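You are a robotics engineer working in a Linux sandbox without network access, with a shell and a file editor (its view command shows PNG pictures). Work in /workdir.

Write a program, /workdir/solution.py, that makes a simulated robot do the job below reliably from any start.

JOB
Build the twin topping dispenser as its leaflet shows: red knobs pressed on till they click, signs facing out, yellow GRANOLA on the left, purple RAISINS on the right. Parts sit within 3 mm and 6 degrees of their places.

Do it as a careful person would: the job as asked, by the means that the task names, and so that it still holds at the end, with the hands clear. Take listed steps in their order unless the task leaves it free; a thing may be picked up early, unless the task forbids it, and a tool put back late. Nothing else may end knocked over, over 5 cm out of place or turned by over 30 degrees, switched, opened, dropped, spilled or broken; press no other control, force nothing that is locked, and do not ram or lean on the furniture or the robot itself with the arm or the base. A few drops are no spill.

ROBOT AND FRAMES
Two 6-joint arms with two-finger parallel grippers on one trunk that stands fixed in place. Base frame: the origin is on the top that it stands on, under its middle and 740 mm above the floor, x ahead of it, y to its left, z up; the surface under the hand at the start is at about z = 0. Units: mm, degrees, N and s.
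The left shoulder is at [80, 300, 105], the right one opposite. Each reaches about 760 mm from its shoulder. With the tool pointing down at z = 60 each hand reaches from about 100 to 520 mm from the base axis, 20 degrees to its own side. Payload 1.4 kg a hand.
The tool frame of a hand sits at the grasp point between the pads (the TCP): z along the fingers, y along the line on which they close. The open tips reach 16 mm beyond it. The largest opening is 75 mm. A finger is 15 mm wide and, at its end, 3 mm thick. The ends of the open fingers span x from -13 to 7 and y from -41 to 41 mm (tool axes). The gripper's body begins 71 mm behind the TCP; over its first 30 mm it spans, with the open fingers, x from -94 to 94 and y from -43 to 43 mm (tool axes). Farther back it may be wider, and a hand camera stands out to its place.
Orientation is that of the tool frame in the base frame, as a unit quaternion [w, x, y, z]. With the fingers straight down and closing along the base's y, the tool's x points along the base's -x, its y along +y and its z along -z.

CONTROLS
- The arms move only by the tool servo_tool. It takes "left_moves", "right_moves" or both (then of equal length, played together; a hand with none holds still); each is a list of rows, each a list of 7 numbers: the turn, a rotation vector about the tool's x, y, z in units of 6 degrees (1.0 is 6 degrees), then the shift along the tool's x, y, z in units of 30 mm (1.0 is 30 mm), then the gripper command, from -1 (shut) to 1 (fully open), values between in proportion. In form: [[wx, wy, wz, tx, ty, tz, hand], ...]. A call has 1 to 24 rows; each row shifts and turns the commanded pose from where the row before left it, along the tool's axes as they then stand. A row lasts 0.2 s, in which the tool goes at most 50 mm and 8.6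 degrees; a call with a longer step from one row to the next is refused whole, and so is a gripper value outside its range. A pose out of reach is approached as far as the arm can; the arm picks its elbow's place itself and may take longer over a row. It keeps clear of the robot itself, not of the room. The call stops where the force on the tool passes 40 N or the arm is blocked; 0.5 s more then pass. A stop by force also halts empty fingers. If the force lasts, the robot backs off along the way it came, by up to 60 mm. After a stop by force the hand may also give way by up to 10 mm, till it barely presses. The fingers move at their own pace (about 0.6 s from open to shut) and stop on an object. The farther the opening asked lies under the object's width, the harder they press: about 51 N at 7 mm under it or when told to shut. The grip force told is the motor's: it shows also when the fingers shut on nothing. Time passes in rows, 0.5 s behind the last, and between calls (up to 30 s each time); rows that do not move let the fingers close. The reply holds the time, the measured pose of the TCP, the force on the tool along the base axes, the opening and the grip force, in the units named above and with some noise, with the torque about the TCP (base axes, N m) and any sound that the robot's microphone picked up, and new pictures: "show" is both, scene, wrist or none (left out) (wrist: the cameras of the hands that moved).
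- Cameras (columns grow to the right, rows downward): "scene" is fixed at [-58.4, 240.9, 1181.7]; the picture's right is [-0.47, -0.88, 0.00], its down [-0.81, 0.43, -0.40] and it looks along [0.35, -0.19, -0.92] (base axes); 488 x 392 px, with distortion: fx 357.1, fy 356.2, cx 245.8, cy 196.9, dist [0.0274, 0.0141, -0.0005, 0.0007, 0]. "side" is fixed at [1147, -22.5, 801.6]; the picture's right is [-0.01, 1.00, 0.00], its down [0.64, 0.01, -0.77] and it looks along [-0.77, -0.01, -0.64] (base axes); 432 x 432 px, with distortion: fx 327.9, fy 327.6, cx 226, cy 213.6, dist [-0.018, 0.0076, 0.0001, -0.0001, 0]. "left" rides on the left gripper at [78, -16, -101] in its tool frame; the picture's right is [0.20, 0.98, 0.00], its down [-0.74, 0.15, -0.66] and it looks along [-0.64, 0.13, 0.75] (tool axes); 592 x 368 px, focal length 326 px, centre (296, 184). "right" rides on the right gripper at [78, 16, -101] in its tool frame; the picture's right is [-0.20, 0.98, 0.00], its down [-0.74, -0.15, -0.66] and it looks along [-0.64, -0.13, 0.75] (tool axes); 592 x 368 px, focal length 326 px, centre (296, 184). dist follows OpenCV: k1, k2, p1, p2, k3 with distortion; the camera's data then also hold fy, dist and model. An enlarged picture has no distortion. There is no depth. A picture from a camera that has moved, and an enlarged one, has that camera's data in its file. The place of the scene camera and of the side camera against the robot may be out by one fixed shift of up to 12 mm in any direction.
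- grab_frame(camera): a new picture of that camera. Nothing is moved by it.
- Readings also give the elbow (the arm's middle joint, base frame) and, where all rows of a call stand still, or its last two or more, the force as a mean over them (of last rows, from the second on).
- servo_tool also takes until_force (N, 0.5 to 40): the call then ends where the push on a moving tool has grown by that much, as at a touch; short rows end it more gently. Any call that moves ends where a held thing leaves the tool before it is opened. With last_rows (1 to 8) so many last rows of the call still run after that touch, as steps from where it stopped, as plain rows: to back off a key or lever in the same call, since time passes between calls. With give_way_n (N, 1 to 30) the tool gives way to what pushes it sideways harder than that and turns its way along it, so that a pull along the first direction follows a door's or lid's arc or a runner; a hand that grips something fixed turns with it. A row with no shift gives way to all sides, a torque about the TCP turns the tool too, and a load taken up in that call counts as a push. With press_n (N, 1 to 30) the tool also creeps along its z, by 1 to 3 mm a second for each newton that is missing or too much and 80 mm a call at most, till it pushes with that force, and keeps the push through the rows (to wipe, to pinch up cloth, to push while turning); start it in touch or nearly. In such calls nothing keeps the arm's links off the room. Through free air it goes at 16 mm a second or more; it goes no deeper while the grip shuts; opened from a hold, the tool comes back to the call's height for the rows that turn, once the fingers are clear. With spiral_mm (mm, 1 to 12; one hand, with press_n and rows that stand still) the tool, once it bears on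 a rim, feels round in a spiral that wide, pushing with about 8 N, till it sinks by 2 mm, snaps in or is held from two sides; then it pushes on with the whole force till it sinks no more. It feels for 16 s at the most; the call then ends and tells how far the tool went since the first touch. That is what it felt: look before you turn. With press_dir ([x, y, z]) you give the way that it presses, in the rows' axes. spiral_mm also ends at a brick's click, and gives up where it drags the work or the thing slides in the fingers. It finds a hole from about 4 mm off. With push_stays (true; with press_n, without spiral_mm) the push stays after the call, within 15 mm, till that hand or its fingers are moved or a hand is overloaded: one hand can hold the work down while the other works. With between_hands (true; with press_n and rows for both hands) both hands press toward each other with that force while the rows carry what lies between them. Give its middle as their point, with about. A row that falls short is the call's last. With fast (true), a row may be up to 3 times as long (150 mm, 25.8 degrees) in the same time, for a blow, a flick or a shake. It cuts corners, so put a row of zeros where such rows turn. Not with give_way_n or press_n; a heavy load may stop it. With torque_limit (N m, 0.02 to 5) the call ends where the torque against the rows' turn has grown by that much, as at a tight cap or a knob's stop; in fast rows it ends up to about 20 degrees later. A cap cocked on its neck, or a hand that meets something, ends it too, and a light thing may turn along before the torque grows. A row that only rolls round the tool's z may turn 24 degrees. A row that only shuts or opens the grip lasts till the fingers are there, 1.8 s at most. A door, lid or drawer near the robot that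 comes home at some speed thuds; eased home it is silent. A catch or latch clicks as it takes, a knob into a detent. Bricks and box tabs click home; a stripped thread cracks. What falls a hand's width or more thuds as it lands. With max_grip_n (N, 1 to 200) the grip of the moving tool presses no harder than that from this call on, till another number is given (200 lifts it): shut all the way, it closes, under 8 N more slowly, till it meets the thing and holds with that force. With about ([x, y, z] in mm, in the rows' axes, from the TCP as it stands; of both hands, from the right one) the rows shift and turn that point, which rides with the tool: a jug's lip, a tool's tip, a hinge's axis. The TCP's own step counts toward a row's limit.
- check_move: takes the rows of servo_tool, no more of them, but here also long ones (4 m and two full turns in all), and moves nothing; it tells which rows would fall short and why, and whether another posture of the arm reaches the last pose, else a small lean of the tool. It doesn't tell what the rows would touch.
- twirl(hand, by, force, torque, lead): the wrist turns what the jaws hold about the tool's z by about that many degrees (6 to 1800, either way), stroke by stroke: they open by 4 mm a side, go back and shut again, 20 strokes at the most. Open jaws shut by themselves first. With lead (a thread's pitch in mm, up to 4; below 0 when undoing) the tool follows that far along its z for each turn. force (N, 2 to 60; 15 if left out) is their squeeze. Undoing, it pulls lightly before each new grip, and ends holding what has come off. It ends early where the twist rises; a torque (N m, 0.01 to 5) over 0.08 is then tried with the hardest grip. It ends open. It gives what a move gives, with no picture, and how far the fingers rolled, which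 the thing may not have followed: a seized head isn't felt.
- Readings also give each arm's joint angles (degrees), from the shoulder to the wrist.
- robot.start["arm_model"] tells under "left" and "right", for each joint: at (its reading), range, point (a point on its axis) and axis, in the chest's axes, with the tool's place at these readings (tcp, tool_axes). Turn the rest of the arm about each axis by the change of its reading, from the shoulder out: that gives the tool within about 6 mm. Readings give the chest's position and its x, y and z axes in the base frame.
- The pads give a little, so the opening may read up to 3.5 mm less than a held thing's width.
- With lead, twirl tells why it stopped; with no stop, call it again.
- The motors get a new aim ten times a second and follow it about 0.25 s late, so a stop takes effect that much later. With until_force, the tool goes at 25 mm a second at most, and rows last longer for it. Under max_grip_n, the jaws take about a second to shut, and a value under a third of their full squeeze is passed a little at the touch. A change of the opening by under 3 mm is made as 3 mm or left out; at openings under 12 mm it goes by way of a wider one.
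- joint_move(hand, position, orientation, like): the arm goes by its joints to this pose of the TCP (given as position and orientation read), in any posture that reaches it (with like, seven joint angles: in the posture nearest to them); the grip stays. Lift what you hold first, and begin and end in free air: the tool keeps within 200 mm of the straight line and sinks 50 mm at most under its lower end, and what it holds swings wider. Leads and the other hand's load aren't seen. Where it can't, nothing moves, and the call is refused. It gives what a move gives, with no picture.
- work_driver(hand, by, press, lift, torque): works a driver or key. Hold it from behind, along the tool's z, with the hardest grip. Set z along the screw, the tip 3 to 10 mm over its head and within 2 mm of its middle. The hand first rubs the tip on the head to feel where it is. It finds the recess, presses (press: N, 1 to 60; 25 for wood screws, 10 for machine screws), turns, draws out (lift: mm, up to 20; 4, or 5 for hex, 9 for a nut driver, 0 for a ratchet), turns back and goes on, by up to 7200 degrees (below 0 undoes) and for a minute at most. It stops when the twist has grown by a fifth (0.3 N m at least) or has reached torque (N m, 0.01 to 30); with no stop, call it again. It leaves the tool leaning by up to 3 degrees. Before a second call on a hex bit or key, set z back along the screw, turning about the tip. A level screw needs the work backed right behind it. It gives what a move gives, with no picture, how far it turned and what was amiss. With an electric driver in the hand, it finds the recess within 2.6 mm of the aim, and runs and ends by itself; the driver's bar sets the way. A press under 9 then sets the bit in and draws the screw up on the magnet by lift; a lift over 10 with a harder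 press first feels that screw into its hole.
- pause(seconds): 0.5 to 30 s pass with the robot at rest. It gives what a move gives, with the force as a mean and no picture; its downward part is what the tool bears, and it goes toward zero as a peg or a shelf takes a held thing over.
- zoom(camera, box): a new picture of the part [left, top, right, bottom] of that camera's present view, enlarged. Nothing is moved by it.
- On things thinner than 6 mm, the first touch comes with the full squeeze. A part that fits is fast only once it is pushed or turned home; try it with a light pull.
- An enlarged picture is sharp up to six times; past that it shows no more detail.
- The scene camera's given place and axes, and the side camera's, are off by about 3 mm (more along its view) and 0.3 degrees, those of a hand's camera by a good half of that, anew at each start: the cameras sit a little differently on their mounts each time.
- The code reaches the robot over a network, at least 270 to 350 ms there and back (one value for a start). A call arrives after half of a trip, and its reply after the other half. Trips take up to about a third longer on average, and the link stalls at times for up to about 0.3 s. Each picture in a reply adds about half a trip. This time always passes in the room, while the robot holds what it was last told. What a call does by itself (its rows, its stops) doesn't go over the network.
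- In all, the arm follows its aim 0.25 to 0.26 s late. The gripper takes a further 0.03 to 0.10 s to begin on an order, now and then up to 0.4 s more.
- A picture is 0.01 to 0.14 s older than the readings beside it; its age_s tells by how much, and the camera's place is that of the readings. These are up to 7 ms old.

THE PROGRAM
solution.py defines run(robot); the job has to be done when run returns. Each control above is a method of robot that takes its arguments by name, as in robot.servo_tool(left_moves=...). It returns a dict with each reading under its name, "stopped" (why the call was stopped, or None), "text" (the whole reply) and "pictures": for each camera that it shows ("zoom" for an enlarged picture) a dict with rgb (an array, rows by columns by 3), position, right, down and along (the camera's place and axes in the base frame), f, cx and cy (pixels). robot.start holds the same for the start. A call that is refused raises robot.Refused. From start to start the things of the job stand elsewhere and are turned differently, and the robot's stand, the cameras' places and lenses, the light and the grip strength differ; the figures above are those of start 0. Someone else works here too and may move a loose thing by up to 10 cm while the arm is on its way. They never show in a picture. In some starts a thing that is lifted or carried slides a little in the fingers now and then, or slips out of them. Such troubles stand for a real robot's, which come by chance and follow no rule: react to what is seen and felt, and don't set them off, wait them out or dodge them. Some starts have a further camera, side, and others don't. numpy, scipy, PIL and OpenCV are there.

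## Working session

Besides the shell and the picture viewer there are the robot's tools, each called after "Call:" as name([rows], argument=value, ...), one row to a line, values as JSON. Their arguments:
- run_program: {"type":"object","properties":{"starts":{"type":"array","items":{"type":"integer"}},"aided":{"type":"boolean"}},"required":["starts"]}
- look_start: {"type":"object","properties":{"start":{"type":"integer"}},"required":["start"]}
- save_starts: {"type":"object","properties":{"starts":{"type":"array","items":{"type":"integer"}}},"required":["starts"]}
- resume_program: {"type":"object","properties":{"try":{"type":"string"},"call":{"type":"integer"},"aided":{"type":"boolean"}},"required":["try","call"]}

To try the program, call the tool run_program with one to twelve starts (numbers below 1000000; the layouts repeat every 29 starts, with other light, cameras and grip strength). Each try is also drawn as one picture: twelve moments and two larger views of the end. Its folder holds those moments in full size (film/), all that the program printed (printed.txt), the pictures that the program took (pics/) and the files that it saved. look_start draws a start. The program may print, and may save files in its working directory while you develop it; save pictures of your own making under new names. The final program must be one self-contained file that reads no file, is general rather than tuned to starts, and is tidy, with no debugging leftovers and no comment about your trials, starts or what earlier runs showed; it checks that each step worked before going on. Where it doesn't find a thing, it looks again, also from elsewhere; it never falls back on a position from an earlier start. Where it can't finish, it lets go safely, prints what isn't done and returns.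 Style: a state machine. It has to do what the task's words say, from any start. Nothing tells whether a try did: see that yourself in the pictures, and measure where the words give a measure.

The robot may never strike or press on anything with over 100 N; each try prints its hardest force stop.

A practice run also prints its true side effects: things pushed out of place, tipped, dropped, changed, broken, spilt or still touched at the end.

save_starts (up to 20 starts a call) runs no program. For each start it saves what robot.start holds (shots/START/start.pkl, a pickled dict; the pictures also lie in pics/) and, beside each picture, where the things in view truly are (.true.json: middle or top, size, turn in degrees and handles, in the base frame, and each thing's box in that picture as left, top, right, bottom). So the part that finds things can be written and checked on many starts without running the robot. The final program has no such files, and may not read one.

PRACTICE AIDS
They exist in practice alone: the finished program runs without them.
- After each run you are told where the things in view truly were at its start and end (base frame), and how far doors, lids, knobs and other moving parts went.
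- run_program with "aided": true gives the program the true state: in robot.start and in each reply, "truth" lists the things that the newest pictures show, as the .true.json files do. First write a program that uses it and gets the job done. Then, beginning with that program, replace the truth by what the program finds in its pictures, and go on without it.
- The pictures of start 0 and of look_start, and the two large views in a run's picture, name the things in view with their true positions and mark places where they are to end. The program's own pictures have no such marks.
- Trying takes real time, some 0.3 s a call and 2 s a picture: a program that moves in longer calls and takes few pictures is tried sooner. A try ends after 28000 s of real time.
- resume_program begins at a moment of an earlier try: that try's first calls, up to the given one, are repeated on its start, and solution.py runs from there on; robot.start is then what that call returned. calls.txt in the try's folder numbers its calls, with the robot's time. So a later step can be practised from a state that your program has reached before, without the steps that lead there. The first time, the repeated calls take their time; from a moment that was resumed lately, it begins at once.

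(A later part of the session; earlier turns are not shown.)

```bash
cd /workdir; cat src/i_sight.py src/g_kinds.py
```

```text
# ---------------------------------------------------------------- finding things and keeping track of them

TABLE_LOW, TABLE_HIGH = np.array([-60.0, -840.0]), np.array([760.0, 840.0])
ON_TABLE = (0.05, 0.05, 2.5, 2.0, 2.0, 0.05)
SHIFTED = (0.05, 0.05, 7, 7, 7, 0.05)
IN_HAND = (1.2, 2.0, 1.2, 1.0, 0.5, 1.0)
SLID = (1.5, 14, 1.5, 4, 0.5, 5)
SEATED = (0.7, 0.7, 1.5, 1.0, 1.0, 1.0)
ASKEW = (4, 4, 4, 2, 2, 6)
FOUND, PRESENT = 0.72, 0.17
COMPASS = turns(Z, 14)[:, :3, 0]


class Lost(Setback):
    def __init__(self, thing):
        super().__init__(f"the {thing.kind.name} isn't where it was")
        self.thing = thing


def table_points(step):
    """Points of the table that an arm can reach."""
    points = np.mgrid[TABLE_LOW[0]:TABLE_HIGH[0]:step, TABLE_LOW[1]:TABLE_HIGH[1]:step, 0:1].reshape(3, -1).T
    return points[np.hypot(points[:, 0] - 60, np.abs(points[:, 1]) - 300) < 730]


class Search:
    """Slides a shape's edges and colour over the table as one view shows it, block by block and level by level."""

    LEVEL, BLOCK, RIM = 15.0, 420.0, 270.0

    def __init__(self, view, cell):
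        self.view, self.cell, self.layers, self.maps = view, cell, {}, {}
        self.low = TABLE_LOW - self.RIM
        self.grid = np.moveaxis(np.mgrid[tuple(slice(a, b, cell) for a, b in zip(self.low, TABLE_HIGH + 2 * self.RIM))], 0, -1)

    def layer(self, level, channel):
        """Edges of one direction, or one tint, as they would lie at the height of a level."""
        if level not in self.maps:
            pixels, depth = self.view.project(np.dstack([self.grid, np.full(self.grid.shape[:2], level * self.LEVEL)]))
            pixels = np.where(depth[..., None] > 20, pixels, -9).clip(-9, 9999).round().astype(np.int16)
            blocked = cv2.remap(self.view.sight, pixels, None, cv2.INTER_NEAREST) < depth
            self.maps[level] = np.where(blocked[..., None], np.int16(-9), pixels)
        if (level, channel) not in self.layers:
            if isinstance(channel, str):
                colours = cv2.remap(cv2.blur(self.view.rgb, (3, 3)), self.maps[level], None, cv2.INTER_NEAREST)
                layer = 100 * self.view.likeness(colours, channel) * (self.maps[level][..., 0] >= 0)
            else:
                image = self.view.edge_maps(3 if self.cell < 4 else 5)[channel]
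                layer = cv2.remap(image.view(np.uint8), self.maps[level], None, cv2.INTER_NEAREST).view(np.int8)
            self.layers[level, channel] = layer.astype(np.int8)
        return self.layers[level, channel]

    def tally(self, points, channels, count):
        """The mean over the points of their layers, for each shift of them within a block."""
        eye = self.view.camera.pose[:3, 3]
        levels = np.round(points[:, 2] / self.LEVEL).astype(int)
        slid = eye + (points - eye) * ((eye[2] - levels * self.LEVEL) / (eye[2] - points[:, 2]))[:, None]
        cells = np.round((slid[:, :2] - self.low) / self.cell).astype(int) - count // 2
        total = np.zeros((count, count), np.int16)
        for (i, j), level, channel in zip(cells.clip(0, np.array(self.grid.shape[:2]) - count).tolist(), levels.tolist(), channels):
            total += self.layer(level, channel)[i:i + count, j:j + count]
        return total / np.float32(100 * len(points))

    def surroundings(self, node):
        """Points of the table that are seen just outside a thing's outline."""
        eye, points = self.view.camera.pose[:3, 3], apply(node.pose, node.shape.hull)
        shadow = eye + (points - eye) * (eye[2] / (eye[2] - points[:, 2:]))
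        return shadow[np.argmax(COMPASS @ shadow.T, axis=1)] + 9 * COMPASS

    def candidates(self, kind, rests):
        """Likely poses, the best first."""
        shape, view, found = kind.shape, self.view, []
        size = min(self.BLOCK, 0.4 * view.camera.pose[2, 3])
        count = int(size / self.cell) + 2
        middles = np.unique((table_points(40)[view.shows(table_points(40)), :2] - TABLE_LOW) // size, axis=0)
        for (x, y), rest in itertools.product(TABLE_LOW + (middles + 0.5) * size, rests):
            period = kind.period(rest)
            yaws = np.linspace(0, period, int(np.radians(period) * shape.radius / (2.0 * self.cell)) + 1, endpoint=False)
            best, best_yaw = np.full((count, count), -1, np.float32), np.zeros((count, count))
            for yaw in yaws if period > 20 else [0]:
                node = Node(flat(x, y, yaw) @ rest, shape=shape)
                index = facing_edges(view, node, shape.radius * view.f / (9 * norm(view.camera.pose[:3, 3] - (x, y, 0))))
                eye = apply(inv(node.pose), view.camera.pose[:3, 3])
                index = index[~shape.hides(eye, shape.points[index] + 0.3 * shape.out[index])]
                if len(index) < 8:
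                    continue
                points, _, normal, _ = edge_geometry(view, node, index[np.argsort(shape.rank[index])[:90]])
                inside, around = apply(node.pose, shape.inner[:14]), self.surroundings(node)
                variety = min(0.4 + 4 * np.linalg.eigvalsh(normal.T @ normal / len(normal))[0], 1)
                score = variety * self.tally(points, direction_bins(normal).tolist(), count) \
                    + 0.35 * (self.tally(inside, [shape.tint] * 14, count) - self.tally(around, [shape.tint] * 14, count))
                best_yaw[score > best] = yaw
                best = np.maximum(best, score)
            peaks = (best == ndimage.maximum_filter(best, int(shape.radius / self.cell / 2) + 3)) & (best > 0.15)
            found += [(best[i, j], flat(x + (i - count // 2) * self.cell, y + (j - count // 2) * self.cell, best_yaw[i, j]) @ rest)
                      for i, j in np.argwhere(peaks)]
        return sorted(found, key=lambda pair: -pair[0])


class Sight:
    """Fits the things on the bench to what the cameras show."""

    def __init__(self, bench):
        self.bench, self.rig, self.belief, self.views = bench, bench.rig, bench.rig.belief, []

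    def hiders(self, but=None):
        return [t for t in self.bench.things if t is not but] + [f for arm in self.rig.arms.values() for f in arm.fingers]

    def missing(self):
        return [name for name, count in STOCK.items() if len(self.bench.all(name)) < count]

    def trial(self, views, kind, pose, spread, about, but=None):
        """Fit a thing of that kind near a pose, with the cameras as they are."""
        belief, node = Belief(), Node(pose, shape=kind.shape)
        belief.doubt(node, spread, about=about)
        fit = Fit(belief, views, [node], self.hiders(but))
        fit.align(views[0], [node])
        return node, fit.refine()

    def find(self, view, tumbled=False):
        """Add what the view shows of the missing things."""
        searches = {}
        for name in self.missing():
            kind = self.bench.kinds[name]
            if name == "rack":
                signs = [t for t in self.bench.things if t.kind.name in SIGNS and t.parent is None]
                poses = [(0.5, sign.pose @ shift(0, y, -4)) for sign in signs for y in (-26, 26)]
            else:
                cell = 6.0 if kind.shape.radius > 120 else 3.0
                poses = searches.setdefault(cell, Search(view, cell)).candidates(kind, kind.rests if tumbled else [kind.delivered])
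            rated = [self.rate(view, kind, *pair) for pair in [p for p in poses[:60] if self.has_room(kind, p[1])][:7]]
            for worth, pose in sorted(rated, key=lambda pair: -pair[0]):
                if worth > FOUND * (0.8 if name == "hopper" else 1) and name in self.missing() and self.has_room(kind, pose):
                    self.add(kind, pose)

    def add(self, kind, pose):
        """Put a thing on the bench; a lost one of its kind comes back with all that rides on it."""
        thing = next((t for t in self.bench.lost if t.kind is kind), None) or Thing(kind, pose)
        if thing in self.bench.lost:
            self.bench.lost.remove(thing)
            if kind.name == "stand":
                pose = min((pose @ look for look in kind.looks), key=lambda T: apart(T, thing.pose)[1])
        thing.ride_on(None, pose)
        thing.tumbled, thing.unread = pose[2, 2] < 0.9, kind.name in SIGNS
        self.bench.things.append(thing)
        self.unsettle(thing)

    def forget(self, thing):
        if thing in self.bench.things:
            self.bench.things.remove(thing)
            self.bench.lost.append(thing)
        thing.station = None

    def rate(self, view, kind, score, pose):
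        tries = [self.trial([view], kind, pose @ look, (0.05, 0.05, 3, 3, 3, 0.05), shift(pose[:3, 3]))
                 for look in kind.looks]
        node, fit = max(tries, key=lambda pair: pair[1].support[pair[0]])
        support = fit.support[node] * min(fit.seen[node] / max(20, 0.4 * kind.shape.radius), 1)
        tint = view.tint_of(node, self.hiders())
        return (score + support) * (0.3 + 0.7 * ramp(tint, 0.1, 0.6 if kind.shape.tint in HUES else 0.3)), node.pose

    def has_room(self, kind, pose):
        balls, middle = carry(pose, skin_balls(kind.shape)), apply(pose, kind.shape.middle)
        others = [t for t in self.bench.things if not {kind.name, t.kind.name} <= {"rack", *SIGNS} and t.parent not in self.bench.lost]
        inside = [np.all(np.abs(apply(inv(t.pose), middle) - t.shape.middle) < (t.shape.upper - t.shape.lower) / 2)
                  for t in others if t.kind.name not in ("stand", "pan")]
        return not any(inside) and thing_gaps(balls, others).min() > -0.5 and ball_gaps(balls, self.rig.blockers(None)).min() > -25

    def fit(self, views):
        fit = Fit(self.belief, views, self.bench.things, self.hiders())
        for view in views:
            fit.align(view, self.bench.things)
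        return fit.refine((10, 5, 3))

    def audit(self, view, thing):
        """The view's evidence for each way round that a thing on the table might be."""
        trials = [self.trial([view], thing.kind, thing.pose @ look, ON_TABLE, shift(thing.middle), thing)
                  for look in thing.kind.looks]
        return np.array([fit.evidence(node) for node, fit in trials])

    def lettering(self, view, sign):
        """Which face of a sign the view shows (-1 front, 1 back), and how much its middle differs from its plain top."""
        face = np.sign(apply(inv(sign.pose), view.camera.pose[:3, 3])[1])
        bands = []
        for heights in ((15.5, 17, 18.5, 20), (27, 29, 31)):
            points = apply(sign.pose, np.array([(x, 2.3 * face, z) for x in np.arange(-18, 18.1, 0.75) for z in heights]))
            u, v = view.project(points[unhidden(view, points, self.hiders(sign))])[0].round().astype(int).T
            if len(u) < 0.5 * len(points):
                return face, None
            bands.append(view.levels()[v, u].mean(1))
        middle, top = (np.ptp(np.percentile(band, (12, 88))) for band in bands)
        return face, middle - top

    def doubts(self, thing):
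        """The frame in which a thing may have moved, by how much it usually has, and by how much at worst."""
        if thing.parent is None:
            return shift(thing.pose[:3, 3]), ON_TABLE, SHIFTED
        if thing.carried:
            return thing.parent.pose @ shift(PAD), IN_HAND, SLID
        return shift(thing.middle), SEATED, ASKEW

    def unsettle(self, thing):
        about, usual, _ = self.doubts(thing)
        self.belief.doubt(thing, usual, about=about)

    def study(self, views, suspect=None):
        """Fit all things to the views. Gives the fit and, if the suspect rather seems to have been shifted or to be
        the other way round, the change that this takes."""
        fit, change = self.fit(views), None
        if suspect is not None:
            about, _, worst = self.doubts(suspect)
            looks = suspect.kind.looks if suspect.parent is None else suspect.kind.misfits[:1 if suspect.carried else None]
            node, best = max((self.trial(views, suspect.kind, suspect.pose @ look, worst, about, suspect) for look in looks),
                             key=lambda pair: pair[1].evidence(pair[0]))
            way, angle = apart(node.pose, suspect.pose)
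            if best.evidence(node) > 1.1 * fit.evidence(suspect) + 1.5 and (way > 1.5 or angle > 2):
                change = inv(suspect.pose) @ node.pose
        return fit, change

    def look(self, thing, arm, afar=False):
        """Look at a thing with an arm's camera and, if wanted or needed, with the others that see it."""
        for each in self.bench.things:
            about, usual, _ = self.doubts(each)
            self.belief.doubt(each, np.multiply(usual, 0.2 if usual is IN_HAND else 0.04), 1.0, about)
        views = self.views = [self.rig.view(arm.name)]
        if not afar:
            fit, change = self.study(views, thing)
            if change is None and fit.evidence(thing) > 7:
                return self.conclude(fit, thing)
            fit.undo()
        points = apply(thing.pose, thing.shape.skin)
        frame = np.vstack([points, thing.middle + 48 * np.vstack([np.eye(3), -np.eye(3)])])
        shares = {c: self.rig.sees(c, points) for c in self.rig.cameras if c != arm.name}
        views += filter(None, [self.rig.view(c, frame) for c in sorted(shares, key=lambda c: -shares[c])[:2] if shares[c] > 0.3])
        fit, change = self.study(views, thing)
        if change is not None:
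            fit.undo()
            thing.local = thing.local @ change
            self.unsettle(thing)
            fit = self.fit(views)
        return self.conclude(fit, thing)

    def conclude(self, fit, thing):
        lost = [t for t in self.bench.things if fit.seen[t] > (15 if t is thing else 60) and fit.support[t] < PRESENT
                and (t is thing or t.parent is None)]
        if lost:
            fit.undo()
            raise Lost(lost[0] if thing not in lost else thing)
        fit.accept()
        return fit


# ---------------------------------------------------------------- how each kind of part is held and put in

PAD = np.array([-2.0, 0.0, 8.0])


def pinch(point, axis, width, cost=0.0, depth=PAD[2]):
    """Holds (tool pose in the part, width, cost) that close along an axis on a point, from all around that axis."""
    axis = unit(axis)
    first = unit(cross(axis, X if abs(axis[2]) > 0.9 else Z))
    frame = axes_pose(point, first, axis, cross(first, axis))
    return [(frame @ flip @ lean @ shift(-PAD[0], 0, -depth), width, cost) for flip in turns(Z, 2) for lean in turns(Y, 40)]


def pushes(point, lowest):
    """Holds in which the fingertips, a little apart, stand before a point to push it along y."""
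    finger = FINGER_BALLS + (0, NARROWEST / 2, 0, 0)
    holds = []
    for lean, side, roll in itertools.product(range(0, 61, 15), range(-40, 41, 20), turns(Z, 8)):
        tool = turn(X, 180 + lean) @ turn(Y, side) @ roll
        x, y, z, r = carry(tool, np.vstack([finger, finger * (1, -1, 1, 1)])).T
        rise = lowest - (z - r).min()
        first = np.argmax(np.where(z + rise - r < 2 * point[2] - lowest, y + r, -np.inf))
        holds.append((moved(tool, (point[0] - x[first], point[1] - 1 - y[first] - r[first], rise)), 0.0, 0.0))
    return holds


def downward(heights, drops=(0,)):
    """Ways straight down, one for each height at which the part may be let go."""
    return [[(0, 0, h) for h in (*heights, drop)] for drop in drops]


SIGNS = ("granola", "raisins")
HALF_TURN = turn(Z, 180)
LOOKALIKES = {"stand": [HALF_TURN], "pan": [HALF_TURN], "housing": [turn(Z, 90)], "wheel": [HALF_TURN],
              "hopper": list(turns(Z, 4)[1:]), "leaflet": [shift(105, 0, 0), shift(-105, 0, 0)]}

PLAY = {"pan": (2.2, 7, 4), "chute": (1.5, 1.5, 5), "housing": (2, 2, 4), "wheel": (1.8, 1.4, 4), "knob": (1.3, 4, 1.3),
        "hopper": (2, 2, 4), "granola": (1.7, 1.1, 4), "raisins": (1.7, 1.1, 4), "cover": (2.4, 2.4, 4)}
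THRUST = np.array([0, 1, -0.55])
FALLS = {"pan": [(182.9, 0)], "chute": [(180, 0), (76.2, 0)], "housing": [(180, 0), (90, 0), (0, 90)], "wheel": [(-58, 0)],
         "knob": [(61, 0), (180, 0)], "hopper": [(180, 0), (-90, 0), (0, 90), (0, -90), (96, 0)],
         "granola": [(90, 0), (-90, 0)], "raisins": [(90, 0), (-90, 0)], "cover": [(151, 0), (180, 0)]}
SPINS = {"chute": Z, "knob": Z, "wheel": Y}
WEIGHTS = {"hopper": 1.3, "granola": 0.1, "raisins": 0.1}
LEANS = {"pan": hinged((0, 52, 0), X, -1.8)}
MISFITS = {"pan": [shift(0, -4, 0), shift(0, -9, 0), shift(0, 3, 0) @ hinged((0, -52, 0), X, 4.4),
                   shift(3.5, 0, 0) @ hinged((-37, 0, 0), Y, -4.3), shift(-3.5, 0, 0) @ hinged((37, 0, 0), Y, 4.3)],
           "wheel": [shift(0, 0, 4), shift(0, 0, 9), turn(Y, 20), turn(Y, 40)]}


class Kind:
    """Each way lists offsets from the seat: those where the part is lined up, one just inside the base part,
    and the one where it is let go."""

    def __init__(self, name, shape, symmetry=None, holds=(), seat=None, base=None, ways=()):
        self.name, self.shape, self.seat, self.base = name, shape, seat, base
        self.symmetry = np.eye(4)[None] if symmetry is None else symmetry
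        self.looks = [np.eye(4)] + LOOKALIKES.get(name, [])
        self.misfits = [np.eye(4)] + MISFITS.get(name, [shift(0, 0, 4), shift(0, 0, 9)])
        self.weight, self.lean = WEIGHTS.get(name, 0.5), LEANS.get(name, np.eye(4))
        self.ways = np.array(ways, float)
        rests = [turn(X, a) @ turn(Y, b) for a, b in [(0, 0), *FALLS.get(name, [])]]
        self.rests = [moved(R, -Z * apply(R, shape.hull)[:, 2].min()) for R in rests]
        self.perches = self.rests[:2 if name == "knob" else 1]
        self.delivered = moved(self.rests[0], 4 * Z * (name in SIGNS))
        twins = {min(map(tuple, (self.symmetry @ hold[0] + 1e-4).round(1).reshape(-1, 16))): hold for hold in holds}
        self.holds = list(twins.values())
        self.play, self.spin = np.array(PLAY.get(name, (1, 1, 1))), SPINS.get(name, np.zeros(3))
        self.lead = shape.skin[shape.skin[:, 2] < 26]

    def period(self, rest):
        """The turn on the table after which the thing looks the same again."""
        return 360 / np.isclose((rest @ self.symmetry @ inv(rest))[:, 2, 2], 1).sum()

    def twin(self, pose, like):
        """Of the poses that look the same as this one, the one nearest to like."""
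        twins = pose @ self.symmetry
        best = twins[np.argmax((twins[:, :3, :3] * like[:3, :3]).sum((1, 2)))]
        return best @ turn(self.spin * rotvec(inv(best) @ like))


def make_kinds():
    quarters = turns(Z, 4)[:, :3, :3]
    pan = pinch((0, -65.5, 16), X, 27.2, 0, 10) + pinch((0, 53.2, 13), Y, 2.4, 1, 10) \
        + [h for x in (-38.8, 38.8) for y in (0, -37) for h in pinch((x, y, 14), X, 2.4, 1 - y / 37, 10)] \
        + [h for x in (-24, 24) for h in pinch((x, -53.2, 13), Y, 2.4, 2, 10)]
    housing = pinch((0, 0, 28), X, 58) + pinch((0, 0, 22), Y, 58, 1) + pinch((27.5, 0, 33), X, 3, 4) \
        + [h for x in (-15, 15) for h in pinch((x, 27.5, 34), Y, 3, 6, 10)]
    wheel = pinch((0, 0, 17), X, 24.6) + pinch((0, 0, 19), Y, 44, 0.5, 10) + pinch((0, -41, 0), X, 10, 1.5)
    hopper = [h for R in quarters for y in (-27, 0, 27) for h in pinch(R @ (46.75, y, 94), R @ X, 2.5, abs(y) / 15)]
    sign = pinch((0, 0, 33), Y, 4, 0.5, 11) + pinch((0, 0, 32), X, 50, 0, 11)
    cover = [h for a in range(0, 90, 18) for h in pinch((0, 0, 23), turn(Z, a)[:3, 0], 23.4, 0, 9)]
    signs = [Kind(name, sign_shape(tint), None, sign, shift(0, -51, 191.6), "hopper", downward((50, 31.5, 23), (15, 18, 21)))
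             for name, tint in zip(SIGNS, ("yellow", "purple"))]
    under_shelf = [[(x, y, z), (0, short, z), (0, short, 10), (0, short, drop), (0, end, drop)]
                   for x, y in ((0, -87), (-120, -25), (120, -25)) for z in (18, 40)
                   for short, end, drop in ((-8, 1.5, 0.7), (-20, -17, 1.5))]
    kinds = [
        Kind("stand", stand_shape()), Kind("rack", rack_shape(), turns(Z, 2)), Kind("leaflet", leaflet_shape()),
        Kind("pan", pan_shape(), None, pan, shift(0, -18.7, 9.8), None, under_shelf),
        Kind("chute", chute_shape(), turns(Z, 24), pinch((0, 0, 33), X, 57) + pinch((0, 0, 17), X, 43.4, 2), shift(0, 0, 57.4), None,
             downward((62, 31, 23), (0, 8, 12, 16))),
        Kind("housing", housing_shape(), turns(Z, 2), housing, shift(0, 0, 95.4), None, downward((32, 16, 6), (0, 3))),
        Kind("wheel", wheel_shape(), turns(Y, 6), wheel, shift(0, 0, 127.6), "housing", downward((44, 19.5, 7), (0, 3))),
        Kind("knob", knob_shape(), turns(Z, 24), pinch((0, 0, 22), X, 40.8) + pinch((0, 0, 22), X, 40.8, 0.5, 12),
             shift(0, -38.5, 127.6) @ ALONG_Y, "wheel", [[(0, -y, 0) for y in (32, 18, 9, 4)]]),
        Kind("hopper", hopper_shape(), None, hopper, shift(0, 0, 127.6), "housing", downward((34, 11.5, 2))),
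        *signs,
        Kind("cover", cover_shape(), turns(Z, 4), cover, shift(0, 0, 226.6), "hopper", downward((24, 10, 3), (0, 2)))]
    return {kind.name: kind for kind in kinds}


STOCK = {"leaflet": 1, "stand": 1, "pan": 2, "wheel": 2, "knob": 2, "granola": 1, "raisins": 1, "rack": 1, "housing": 2,
         "cover": 2, "chute": 2, "hopper": 2}
STEPS = (("pan", "pan"), ("chute", "chute"), ("housing", "housing"), ("wheel", "wheel"), ("knob", "knob"),
         ("hopper", "hopper"), SIGNS, ("cover", "cover"))


class Thing(Node):
    """A thing that lies on the table, rides in a hand, or sits at a station of the stand."""

    def __init__(self, kind, pose):
        super().__init__(pose, shape=kind.shape)
        self.kind, self.station, self.relays, self.tumbled, self.unread = kind, None, 0, False, False

    def ride_on(self, parent, pose):
        self.parent = parent
        self.pose = pose

    @property
    def carried(self):
        return self.parent is not None and not isinstance(self.parent, Thing)

    @property
    def middle(self):
        return apply(self.pose, self.shape.middle)
```

```bash
cd /workdir; cat src/e_arm.py src/f_rig.py
```

```text
# ---------------------------------------------------------------- the arms

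LOW = np.array([-148.0, -88.0, 22.0, -89.0, -84.0, -119.0])
HIGH = np.array([148.0, 118.0, 175.0, 89.0, 84.0, 119.0])
LINKS = np.array([[0, 0, 0], [20, 0, 0], [0, 0, 264], [245, 0, 60], [74, 0, 0], [0, 0, 0]], float)
JOINT_AXES = (2, 1, 1, 1, 2, 0)
TOOL = shift(166.3, 0, -44) @ turn(Y, 90)
WIDEST, NARROWEST = 75.0, 14.0
BASE_DOUBT = (0.5, 0.6, 0.1, 10, 6, 2.5)
JOINT_DOUBT = (0.8, 0.6, 0.6, 2.8, 2.3, 3.5)
MOUNT_DOUBT = (0.2, 0.2, 0.2, 1.2, 1.2, 1.2)
FRICTION = np.array([0.13, 0.24, 0.3, 0.3, 0.18, 0.16])
STIFFNESS = 1000 * np.array([80, 80, 80, 10, 10, 10])
WOBBLE = np.array([0.25, 0.25, 0.25, 1.0, 1.0, 1.0])


def link_steps(q):
    """Each link's pose in the link before it, for joint angles of any leading shape."""
    a = np.radians(np.asarray(q, float) - (0, 0, 90, 0, 0, 0))
    step = np.zeros(a.shape + (4, 4))
    step[..., :3, 3], step[..., 3, 3] = LINKS, 1
    for k, axis in enumerate(JOINT_AXES):
        i, j = (axis + 1) % 3, (axis + 2) % 3
        step[..., k, axis, axis] = 1
        step[..., k, i, i] = step[..., k, j, j] = np.cos(a[..., k])
        step[..., k, j, i], step[..., k, i, j] = np.sin(a[..., k]), -np.sin(a[..., k])
    return step


def frames(base, q, tool=TOOL):
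    """Poses of the six links and the tool."""
    chain = list(itertools.accumulate(np.moveaxis(link_steps(q), -3, 0), np.matmul, initial=base))[1:]
    return np.stack(chain + [chain[-1] @ tool], -3)


def inverse(T):
    """Joint angles for tool poses seen from the shoulder; NaN where the arm is too short."""
    x, y, z = T[..., :3, 0], T[..., :3, 1], T[..., :3, 2]
    wrist = T[..., :3, 3] - TOOL[0, 3] * z + TOOL[2, 3] * x
    heading = np.arctan2(wrist[..., 1], wrist[..., 0])
    c, s = np.cos(heading), np.sin(heading)
    swing = np.arcsin(np.clip(c * z[..., 1] - s * z[..., 0], -1, 1))
    pitch = np.arctan2(-z[..., 2], c * z[..., 0] + s * z[..., 1])
    pitch = np.where(pitch < -np.pi / 2, pitch + 2 * np.pi, pitch)
    up = np.stack([np.sin(pitch) * c, np.sin(pitch) * s, np.cos(pitch)], -1)
    roll = np.arctan2((y * up).sum(-1), -(x * up).sum(-1))
    u = np.hypot(wrist[..., 0], wrist[..., 1]) - LINKS[1, 0] - LINKS[4, 0] * np.cos(pitch)
    v = wrist[..., 2] + LINKS[4, 0] * np.sin(pitch)
    upper, fore, span = LINKS[2, 2], norm(LINKS[3]), np.hypot(u, v)
    cosine = (upper ** 2 + span ** 2 - fore ** 2) / (2 * upper * span)
    lean = np.arctan2(u, v) - np.arccos(np.where(np.abs(cosine) <= 1, cosine, np.nan))
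    slope = np.arctan2(upper * np.cos(lean) - v, u - upper * np.sin(lean)) + np.arctan2(LINKS[3, 2], LINKS[3, 0])
    return np.degrees(np.stack([heading, lean, slope - lean + np.pi / 2, pitch - slope, swing, roll], -1))


def leeway(q):
    """Degrees to the nearest joint limit or to a wrist over the first axis; negative if out of reach."""
    lean, slope, pitch = np.moveaxis(np.radians(np.cumsum(q[..., 1:4], -1) - (0, 90, 90)), -1, 0)
    out = LINKS[1, 0] + LINKS[2, 2] * np.sin(lean) + LINKS[3, 0] * np.cos(slope) + LINKS[3, 2] * np.sin(slope) \
        + LINKS[4, 0] * np.cos(pitch)
    return np.nan_to_num(np.minimum(np.minimum(q - LOW, HIGH - q).min(-1), (out - 90) / 4), nan=-99.0)


def row_of_balls(first, last, radius, count):
    return np.c_[np.linspace(first, last, count), np.full(count, radius)]


def finger_balls():
    """Balls (x, y, z, r) that fill the finger on the side of +y when the gripper is shut."""
    rows = ((14, -8, 2, 3), (9, -14, 2.5, 3), (3, -22, 3.3, 3), (-4, -30, 4.2, 3), (-12, -37, 5.3, 3),
            (-22, -45, 6.6, 3), (-34, -57, 8.3, 4), (-48, -76, 10, 4), (-63, -97, 12, 5))
    return np.vstack([row_of_balls((x + r, r, z), (7 - r, r, z), r, count) for z, x, r, count in rows])


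def body_balls(camera):
    rails = [row_of_balls((-85, y, -75), (-4, y, -75), 17, 4) for y in (-29, 0, 29)]
    head = camera + (5, 0, -7)
    return np.vstack(rails + [row_of_balls((-44, 0, -105), (-44, 0, -165), 35, 3), [(-82, 0, -98, 20), (*head, 21)],
                              row_of_balls((-8, 5, -117), head - (22, 0, 0), 9, 5)])


FINGER_BALLS = finger_balls()
LINK_BALLS = {1: row_of_balls((0, 0, 0), (0, 0, 264), (50, 44, 40, 39, 40, 45, 50), 7),
              2: row_of_balls((35, 0, 55), (245, 0, 60), (48, 43, 39, 39, 43, 46), 6),
              3: np.vstack([row_of_balls((74, 0, 35), (74, 0, 72), 44, 2), [(30, 0, 45, 48)]])}
LINK_COUNT = sum(len(balls) for balls in LINK_BALLS.values())
MAST = np.vstack([[(0, 0, 10, 58)], row_of_balls((0, 0, 60), (-119, 4, 658), 36, 14), [(-119, 4, 700, 90)]])
PLATES = np.vstack([row_of_balls((60, y - 80, -18), (60, y + 80, -18), 48, 5) for y in (300, -300)])
COLUMNS = np.vstack([row_of_balls((60, y, 40), (60, y, 90), 52, 2) for y in (300, -300)])
FURNITURE = np.vstack([MAST, PLATES, COLUMNS])
KEEP_OUT = np.vstack([MAST, PLATES + (0, 0, 0, 4), COLUMNS + (0, 0, 0, 14)])


class Arm:
    """One arm: what it reads, what it was last told, and where its hand truly is."""

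    def __init__(self, name, belief, start, finger):
        self.name, self.belief = name, belief
        self.shoulder = shift(60, 300 * SIDE[name], 105)
        self.base = parent = Node(self.shoulder)
        belief.doubt(self.base, BASE_DOUBT)
        self.links, self.joints = [], []
        for axis, spread in zip(JOINT_AXES, JOINT_DOUBT):
            self.links.append(Node(np.eye(4), parent))
            parent = Node(np.eye(4), self.links[-1], basis=np.eye(6)[:, [axis]])
            self.joints.append(parent)
            belief.doubt(parent, [spread])
        self.hand = Node(TOOL, parent)
        belief.doubt(self.hand, WOBBLE)
        reading = quaternion_pose(start[name + "_position"], start[name + "_orientation"])
        camera = camera_pose(start["pictures"][name])
        self.picture_bias = camera[:3, 3] - apply(reading, (78, -16 * SIDE[name], -101))
        self.mount = inv(reading) @ moved(camera, -self.picture_bias)
        self.camera = Node(self.mount, self.hand)
        belief.doubt(self.camera, MOUNT_DOUBT)
        self.fingers = [Node(mirror(1, side), self.hand, finger) for side in (1, -1)]
        self.body = body_balls(self.mount[:3, 3])
        self.q, self.load, self.opening, self.trail, self.jolted = np.zeros(6), None, WIDEST, [], False
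        self.read(start)
        self.rest()

    def rest(self):
        """Take it that the robot's command for this arm is where the arm is."""
        self.aim, self.goal, self.trim, self.heading = self.reading, self.q, np.zeros(6), np.zeros(6)

    def commands(self, path):
        """Poses that lead the hand through joint readings: friction makes each joint trail in the way it last went."""
        leads, self.trim = [], self.trim * np.exp(-norm(path[-1] - self.goal) / 150)
        for step in np.diff([self.q, *path], axis=0):
            self.heading = np.clip(self.heading + step / (0.25 * FRICTION), -1, 1)
            leads.append(FRICTION * self.heading)
        return self.trimmed(path + leads)

    def trimmed(self, q):
        """The poses to ask for, so that the soft joints come to these readings under the load."""
        if self.load is not None:
            middles = carry(self.frames(q)[:, 6] @ self.load.local, self.load.shape.middle[None])[:, 0]
            q = q + self.load.kind.weight * self.bend(q, middles)[..., 2]
        return self.reading_at(np.clip(q + self.trim, LOW - 0.5, HIGH + 0.5))

    def read(self, reply):
        self.gap, self.force = reply[self.name + "_finger_gap"], np.array(reply[self.name + "_wrist_force"])
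        self.stand_at(quaternion_pose(reply[self.name + "_position"], reply[self.name + "_orientation"]))
        for finger, side in zip(self.fingers, (1, -1)):
            finger.local = shift(0, side * self.gap / 2, 0) @ mirror(1, side)

    def read_picture(self, picture):
        self.stand_at(moved(camera_pose(picture), -self.picture_bias) @ inv(self.mount))

    def stand_at(self, reading):
        """Take a new reading of the tool; what the joints' offsets don't explain fades with the way gone."""
        q = inverse(inv(self.shoulder) @ reading)
        q = self.q if np.isnan(q).any() else q
        keep = np.exp(-0.005 - norm(q - self.q) / 40)
        self.q, self.reading = q, reading
        self.hand.local = blend(TOOL, self.hand.local, keep)
        self.belief.doubt(self.hand, WOBBLE * np.sqrt(1 - keep ** 2), keep)
        for link, step in zip(self.links, link_steps(q)):
            link.local = step

    def lag(self):
        """How many mm the hand still lacks to its goal."""
        return apart(self.reading_at(self.goal), self.reading)[0]

    def stray(self):
        """How far the load, or else the fingers, are from where the goal has them."""
        points = FINGER_BALLS[:15, :3] if self.load is None else apply(self.load.local, self.load.shape.skin)
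        return float(np.linalg.norm(apply(self.reading_at(self.goal), points) - apply(self.reading, points), axis=1).mean())

    def offsets(self):
        return np.array([rotvec(joint.local)[axis] for joint, axis in zip(self.joints, JOINT_AXES)])

    def solve(self, T):
        """The joint readings at which the hand truly has these poses."""
        return inverse(inv(self.base.pose) @ T @ inv(self.hand.local) @ TOOL) - self.offsets()

    def frames(self, q):
        return frames(self.base.pose, q + self.offsets(), self.hand.local)

    def reading_at(self, q):
        return frames(self.shoulder, q)[..., 6, :, :]

    def bend(self, q, point):
        """By how many degrees each joint's command has to lead for each newton that is pushed through a point."""
        F = self.frames(q)
        axes = np.stack([F[..., k, :3, axis] for k, axis in enumerate(JOINT_AXES)], -2)
        return np.degrees(cross(axes, point[..., None, :] - F[..., :6, :3, 3])) / STIFFNESS[:, None]

    def hand_balls(self, gap):
        """Balls (x, y, z, r) of the hand in its own frame, for openings of any leading shape."""
        finger = FINGER_BALLS + np.multiply.outer(np.asarray(gap) / 2, (0, 1, 0, 0))[..., None, :]
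        body = np.broadcast_to(self.body, finger.shape[:-2] + self.body.shape)
        return np.concatenate([finger, finger * (1, -1, 1, 1), body], -2)

    def balls(self, q, gap):
        """Balls of the hand and then of the links, in the base frame."""
        F = self.frames(q)
        parts = [(6, self.hand_balls(gap)), *LINK_BALLS.items()]
        return np.concatenate([carry(F[..., k, :, :], balls) for k, balls in parts], -2)


class Push:
    """An arm that bears on a point. Each soft joint is led by just what the force takes, so the hand keeps its attitude."""

    def __init__(self, arm, point):
        self.arm, self.point, self.rest, self.start, self.bend = arm, point, arm.goal, arm.q, arm.bend(arm.goal, point)
        self.lead = np.nan_to_num(inverse(inv(arm.shoulder) @ arm.aim) - arm.goal)

    def goals(self, force, sways):
        """The joint readings to aim at, making up for what the arm and the work have yielded, with the line of the
        force shifted by each of the sways."""
        lost = np.linalg.lstsq(self.bend, self.arm.q - self.start, rcond=None)[0]
        lost *= min(0.6 * norm(force) / (norm(lost) + 1e-9), 1)
        leads = [self.arm.bend(self.rest, self.point + sway) @ (force + lost) for sway in sways]
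        return np.clip(self.rest + leads, LOW + 1 - self.lead, HIGH - 1 - self.lead)


def carry(T, balls):
    centres = balls[..., :3] @ np.swapaxes(T[..., :3, :3], -1, -2) + T[..., None, :3, 3]
    return np.concatenate([centres, np.broadcast_to(balls[..., 3:], centres.shape[:-1] + (1,))], -1)



# ---------------------------------------------------------------- talking to the robot

TRAVEL, CREEP = 38.0, 9.0
TRIM_LIMIT = np.array([2, 2.5, 2.5, 6, 5, 5])


class Setback(Exception):
    """A step didn't work out; the text says why."""


def resample(corners, count):
    """Points at even steps of the index along a chain of corners."""
    corners = np.asarray(corners, float)
    return np.column_stack([np.interp(count, np.arange(len(corners)), column) for column in corners.T])


def paced(arm, corners, pace):
    """Joint readings, one for each row, that follow the corners at up to pace mm a row and ease in and out."""
    index = np.linspace(0, len(corners) - 1, 24 * len(corners) - 23)
    q = resample(corners, index)
    T = arm.reading_at(q)
    way = np.linalg.norm(np.diff(T[:, :3, 3], axis=0), axis=1)
    angle = np.degrees(np.linalg.norm(np.diff(T[:, :3, :3], axis=0), axis=(1, 2))) / np.sqrt(2)
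    effort = np.max([way, 5.0 * angle, 4.0 * np.abs(np.diff(q, axis=0)).max(1)], axis=0) / pace
    effort = np.cumsum(np.r_[0, effort + 1e-6])
    for count in itertools.count(1):
        steps = np.minimum(np.minimum(np.arange(count) + 1, count - np.arange(count)) / 2.5, 1)
        if steps.sum() >= effort[-1]:
            return resample(corners, np.interp(np.cumsum(steps) / steps.sum() * effort[-1], effort, index))


def shadowed(eye, points, balls):
    """Which points have one of the balls between them and the eye."""
    rays = points - eye
    ahead = np.clip((balls[:, :3] - eye) @ rays.T / (rays ** 2).sum(1), 0, 1)
    return (np.linalg.norm(eye + ahead[..., None] * rays - balls[:, None, :3], axis=2) < balls[:, 3:]).any(0)


def split_long_steps(starts, poses):
    """Each arm's poses, with more put in where a step is longer than a row may be, and the index of each."""
    index, filled = [], {arm: [] for arm in poses}
    for k in range(len(next(iter(poses.values())))):
        steps = {arm: (p[k - 1] if k else starts[arm], p[k]) for arm, p in poses.items()}
        count = int(max(np.max(np.divide(apart(*step), (48, 8.3))) for step in steps.values())) + 1
        index += [k] * count
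        for arm, step in steps.items():
            filled[arm] += [blend(*step, (n + 1) / count) for n in range(count)]
    return filled, index


def rows_through(arm, poses, opening):
    steps = [twist(inv(a) @ b) for a, b in itertools.pairwise([arm.aim, *poses])]
    return [[*(s[:3] / 6).tolist(), *(s[3:] / 30).tolist(), 2 * float(opening) / WIDEST - 1] for s in steps]


class Rig:
    """Both arms and all cameras."""

    def __init__(self, robot):
        self.robot, self.belief = robot, Belief()
        finger = finger_shape()
        self.arms = {name: Arm(name, self.belief, robot.start, finger) for name in SIDE}
        self.cameras = {name: arm.camera for name, arm in self.arms.items()}
        self.lenses = {name: (p["f"], np.array([p["cx"], p["cy"]]), np.array(p["rgb"].shape[1::-1]))
                       for name, p in robot.start["pictures"].items()}
        self.snaps = 0
        self.fixed = [name for name in self.lenses if name not in SIDE]
        for name in self.fixed:
            self.cameras[name] = Node(camera_pose(robot.start["pictures"][name]))
            self.belief.doubt(self.cameras[name], (0.3, 0.3, 0.3, 8, 8, 9))

    def call(self, control, **arguments):
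        try:
            reply = getattr(self.robot, control)(**arguments)
        except self.robot.Refused as refusal:
            raise Setback(f"{control} was refused: {refusal}")
        self.snaps += bool(re.search(r"heard.*(snap|click)", reply["text"]))
        for name, arm in self.arms.items():
            if name + "_position" in reply:
                arm.read(reply)
        return reply

    def play(self, paths, **options):
        """Send each arm through its joint readings, one a row. Gives the last reply."""
        count = max(len(path) for path in paths.values())
        paths = {arm: np.asarray(path)[np.minimum(np.arange(count), len(path) - 1)] for arm, path in paths.items()}
        poses, index = split_long_steps({arm: arm.aim for arm in paths}, {arm: arm.commands(q) for arm, q in paths.items()})
        for first in range(0, len(index), 24):
            part = slice(first, first + 24)
            moves = {arm.name + "_moves": rows_through(arm, poses[arm][part], arm.opening) for arm in paths}
            reply = self.call("servo_tool", **moves, **options)
            for arm, q in paths.items():
                arm.aim, arm.goal = poses[arm][part][-1], q[index[part][-1]]
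                arm.trail = [*arm.trail, *q[index[part]]][-60:]
            if reply["stopped"] or "out of reach" in reply["text"]:
                for arm in paths:
                    arm.rest()
                    arm.jolted = True
                raise Setback(f"the move stopped: {reply['stopped'] or 'out of reach'}")
        return reply

    def allows(self, arm, postures, opening):
        """Whether the robot would let the arm go through these postures without meeting its own body."""
        way = resample([arm.goal, lifted(arm.goal, VIA_POSTURES[0], 1), lifted(postures[0], VIA_POSTURES[0], 1), postures[0]],
                       np.linspace(0, 3, 25 - len(postures))[1:])
        rows = rows_through(arm, arm.reading_at(np.vstack([way, postures])), opening)
        text = self.call("check_move", **{arm.name + "_moves": rows})["text"]
        short = re.search(r"fall short: row ([\d, ]+).*body", text)
        return not short or max(map(int, short[1].split(","))) <= len(way)

    def move(self, routes, pace=TRAVEL, slack=15.0, **options):
        """Take each arm from where it is through the corners of its route, to within slack mm."""
        reply = self.play({arm: paced(arm, [arm.goal, *route], pace) for arm, route in routes.items()}, **options)
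        for arm in routes:
            if arm.lag() > slack:
                arm.jolted = True
                raise Setback(f"the {arm.name} arm is held back")
        return reply

    def line(self, arm, T, pace=CREEP, **options):
        """Take the hand straight to a pose."""
        start = arm.frames(arm.goal)[6]
        way, angle = apart(start, T)
        q = arm.solve(np.array([blend(start, T, s) for s in np.linspace(0, 1, int(way / 10 + angle / 3) + 2)[1:]]))
        if leeway(q).min() < -1:
            raise Setback(f"the {arm.name} arm doesn't reach")
        return self.move({arm: q}, pace, **options)

    def settle(self, arm, within, tries=3):
        """Trim the command till the hand is within so many mm of its goal."""
        for _ in range(tries):
            if arm.stray() < within:
                break
            arm.trim = np.clip(arm.trim + 0.55 * (arm.goal - arm.q), -TRIM_LIMIT, TRIM_LIMIT)
            self.play({arm: [arm.goal]})

    def bear(self, push, force, sways=()):
        """Bring a push to a force and sway it, and tell whether the robot lets the command go that far."""
        arm, goals = push.arm, push.goals(force, [np.zeros(3), *sways])
        path = np.vstack([paced(arm, [arm.goal, goals[0]], CREEP), goals[1:]])
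        rows = rows_through(arm, arm.trimmed(path[-24:]), arm.opening)
        if "fall short: row" in self.call("check_move", **{arm.name + "_moves": rows})["text"]:
            return False
        self.play({arm: path})
        return True

    def relax(self, push):
        self.move({push.arm: [push.rest]}, 2 * CREEP, slack=40)

    def grip(self, arm, opening, **options):
        arm.opening = float(np.clip(opening, 0, WIDEST))
        return self.play({arm: [arm.goal]}, **options)

    def blockers(self, camera):
        """Balls of the robot that stand in a camera's way; its own fingers are modelled as shapes."""
        return np.vstack([FURNITURE] + [arm.balls(arm.q, arm.gap) for arm in self.arms.values() if arm.name != camera])

    def pixels(self, camera, points):
        f, centre, _ = self.lenses[camera]
        c = apply(inv(self.cameras[camera].pose), points)
        return centre + f * c[..., :2] / np.maximum(c[..., 2:], 1.0)

    def sees(self, camera, points):
        """The share of the points that lie in a camera's picture and clear of the robot."""
        pixels, eye = self.pixels(camera, points), self.cameras[camera].pose[:3, 3]
        inside = np.all((pixels > 0) & (pixels < self.lenses[camera][2]), axis=1)
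        return float((inside & ~shadowed(eye, points, self.blockers(camera))).mean())

    def picture(self, camera, box=None):
        if box is None:
            picture = self.call("grab_frame", camera=camera)["pictures"][camera]
        else:
            picture = self.call("zoom", camera=camera, box=[int(b) for b in box])["pictures"]["zoom"]
        if camera in self.arms:
            self.arms[camera].read_picture(picture)
        return picture

    def view(self, camera, points=None):
        """A view of all that a hand's camera sees, or one enlarged on the points; None if they are out of sight."""
        box = None
        if points is not None:
            size = self.lenses[camera][2]
            pixels = np.clip(self.pixels(camera, points), 0, size)
            if np.ptp(pixels, axis=0).min() < 6:
                return None
            span = size * np.clip(((np.ptp(pixels, axis=0) + 8) / size).max(), 1 / 6, 0.98)
            corner = np.clip((pixels.min(0) + pixels.max(0) - span) / 2, 0, size - span)
            box = (*corner, *(corner + span))
        return View(self.picture(camera, box), self.cameras[camera], self.blockers(camera))

    def panorama(self, camera, points, detail):
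        """One view, with detail pixels to the mm, pieced together from enlargements that cover the points."""
        f, centre, size = self.lenses[camera]
        scale = max(detail * self.cameras[camera].pose[2, 3] / f, 1.1)
        pixels = self.pixels(camera, points)
        pixels = pixels[np.all((pixels > 0) & (pixels < size), axis=1)]
        low, high, span = pixels.min(0), pixels.max(0), size / scale
        counts = np.ceil((high - low) / (0.94 * span)).astype(int)
        rgb = np.zeros((*(scale * (high - low)).astype(int)[::-1], 3), np.uint8)
        filled = np.zeros(rgb.shape[:2], bool)
        for tile in sorted(itertools.product(*map(range, counts)), key=lambda tile: norm(tile - (counts - 1) / 2)):
            middle = low + (np.array(tile) + 0.5) * (high - low) / counts
            if np.all(np.abs(pixels - middle) < span / 2, axis=1).any():
                corner = np.clip(middle - span / 2, 0, size - span)
                part = self.picture(camera, (*corner, *(corner + span)))
                k = scale * f / part["f"]
                offset = scale * (centre - low) - 0.5 - k * (np.array([part["cx"], part["cy"]]) - 0.5)
                piece = cv2.warpAffine(part["rgb"], np.c_[k * np.eye(2), offset], rgb.shape[1::-1], None, cv2.INTER_LINEAR)
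                own = cv2.erode(np.uint8(piece.any(2)), np.ones((5, 5))) > 0
                both = own & filled
                gain = np.median((rgb[both] + 1.0) / (piece[both] + 1.0), axis=0) if both.sum() > 200 else 1.0
                rgb[own], filled = np.clip(piece[own] * gain, 0, 255), filled | own
        rgb[~filled] = np.median(rgb[filled][::9], axis=0)
        cx, cy = scale * (centre - low)
        return View({"rgb": rgb, "f": scale * f, "cx": cx, "cy": cy}, self.cameras[camera], self.blockers(camera))
```

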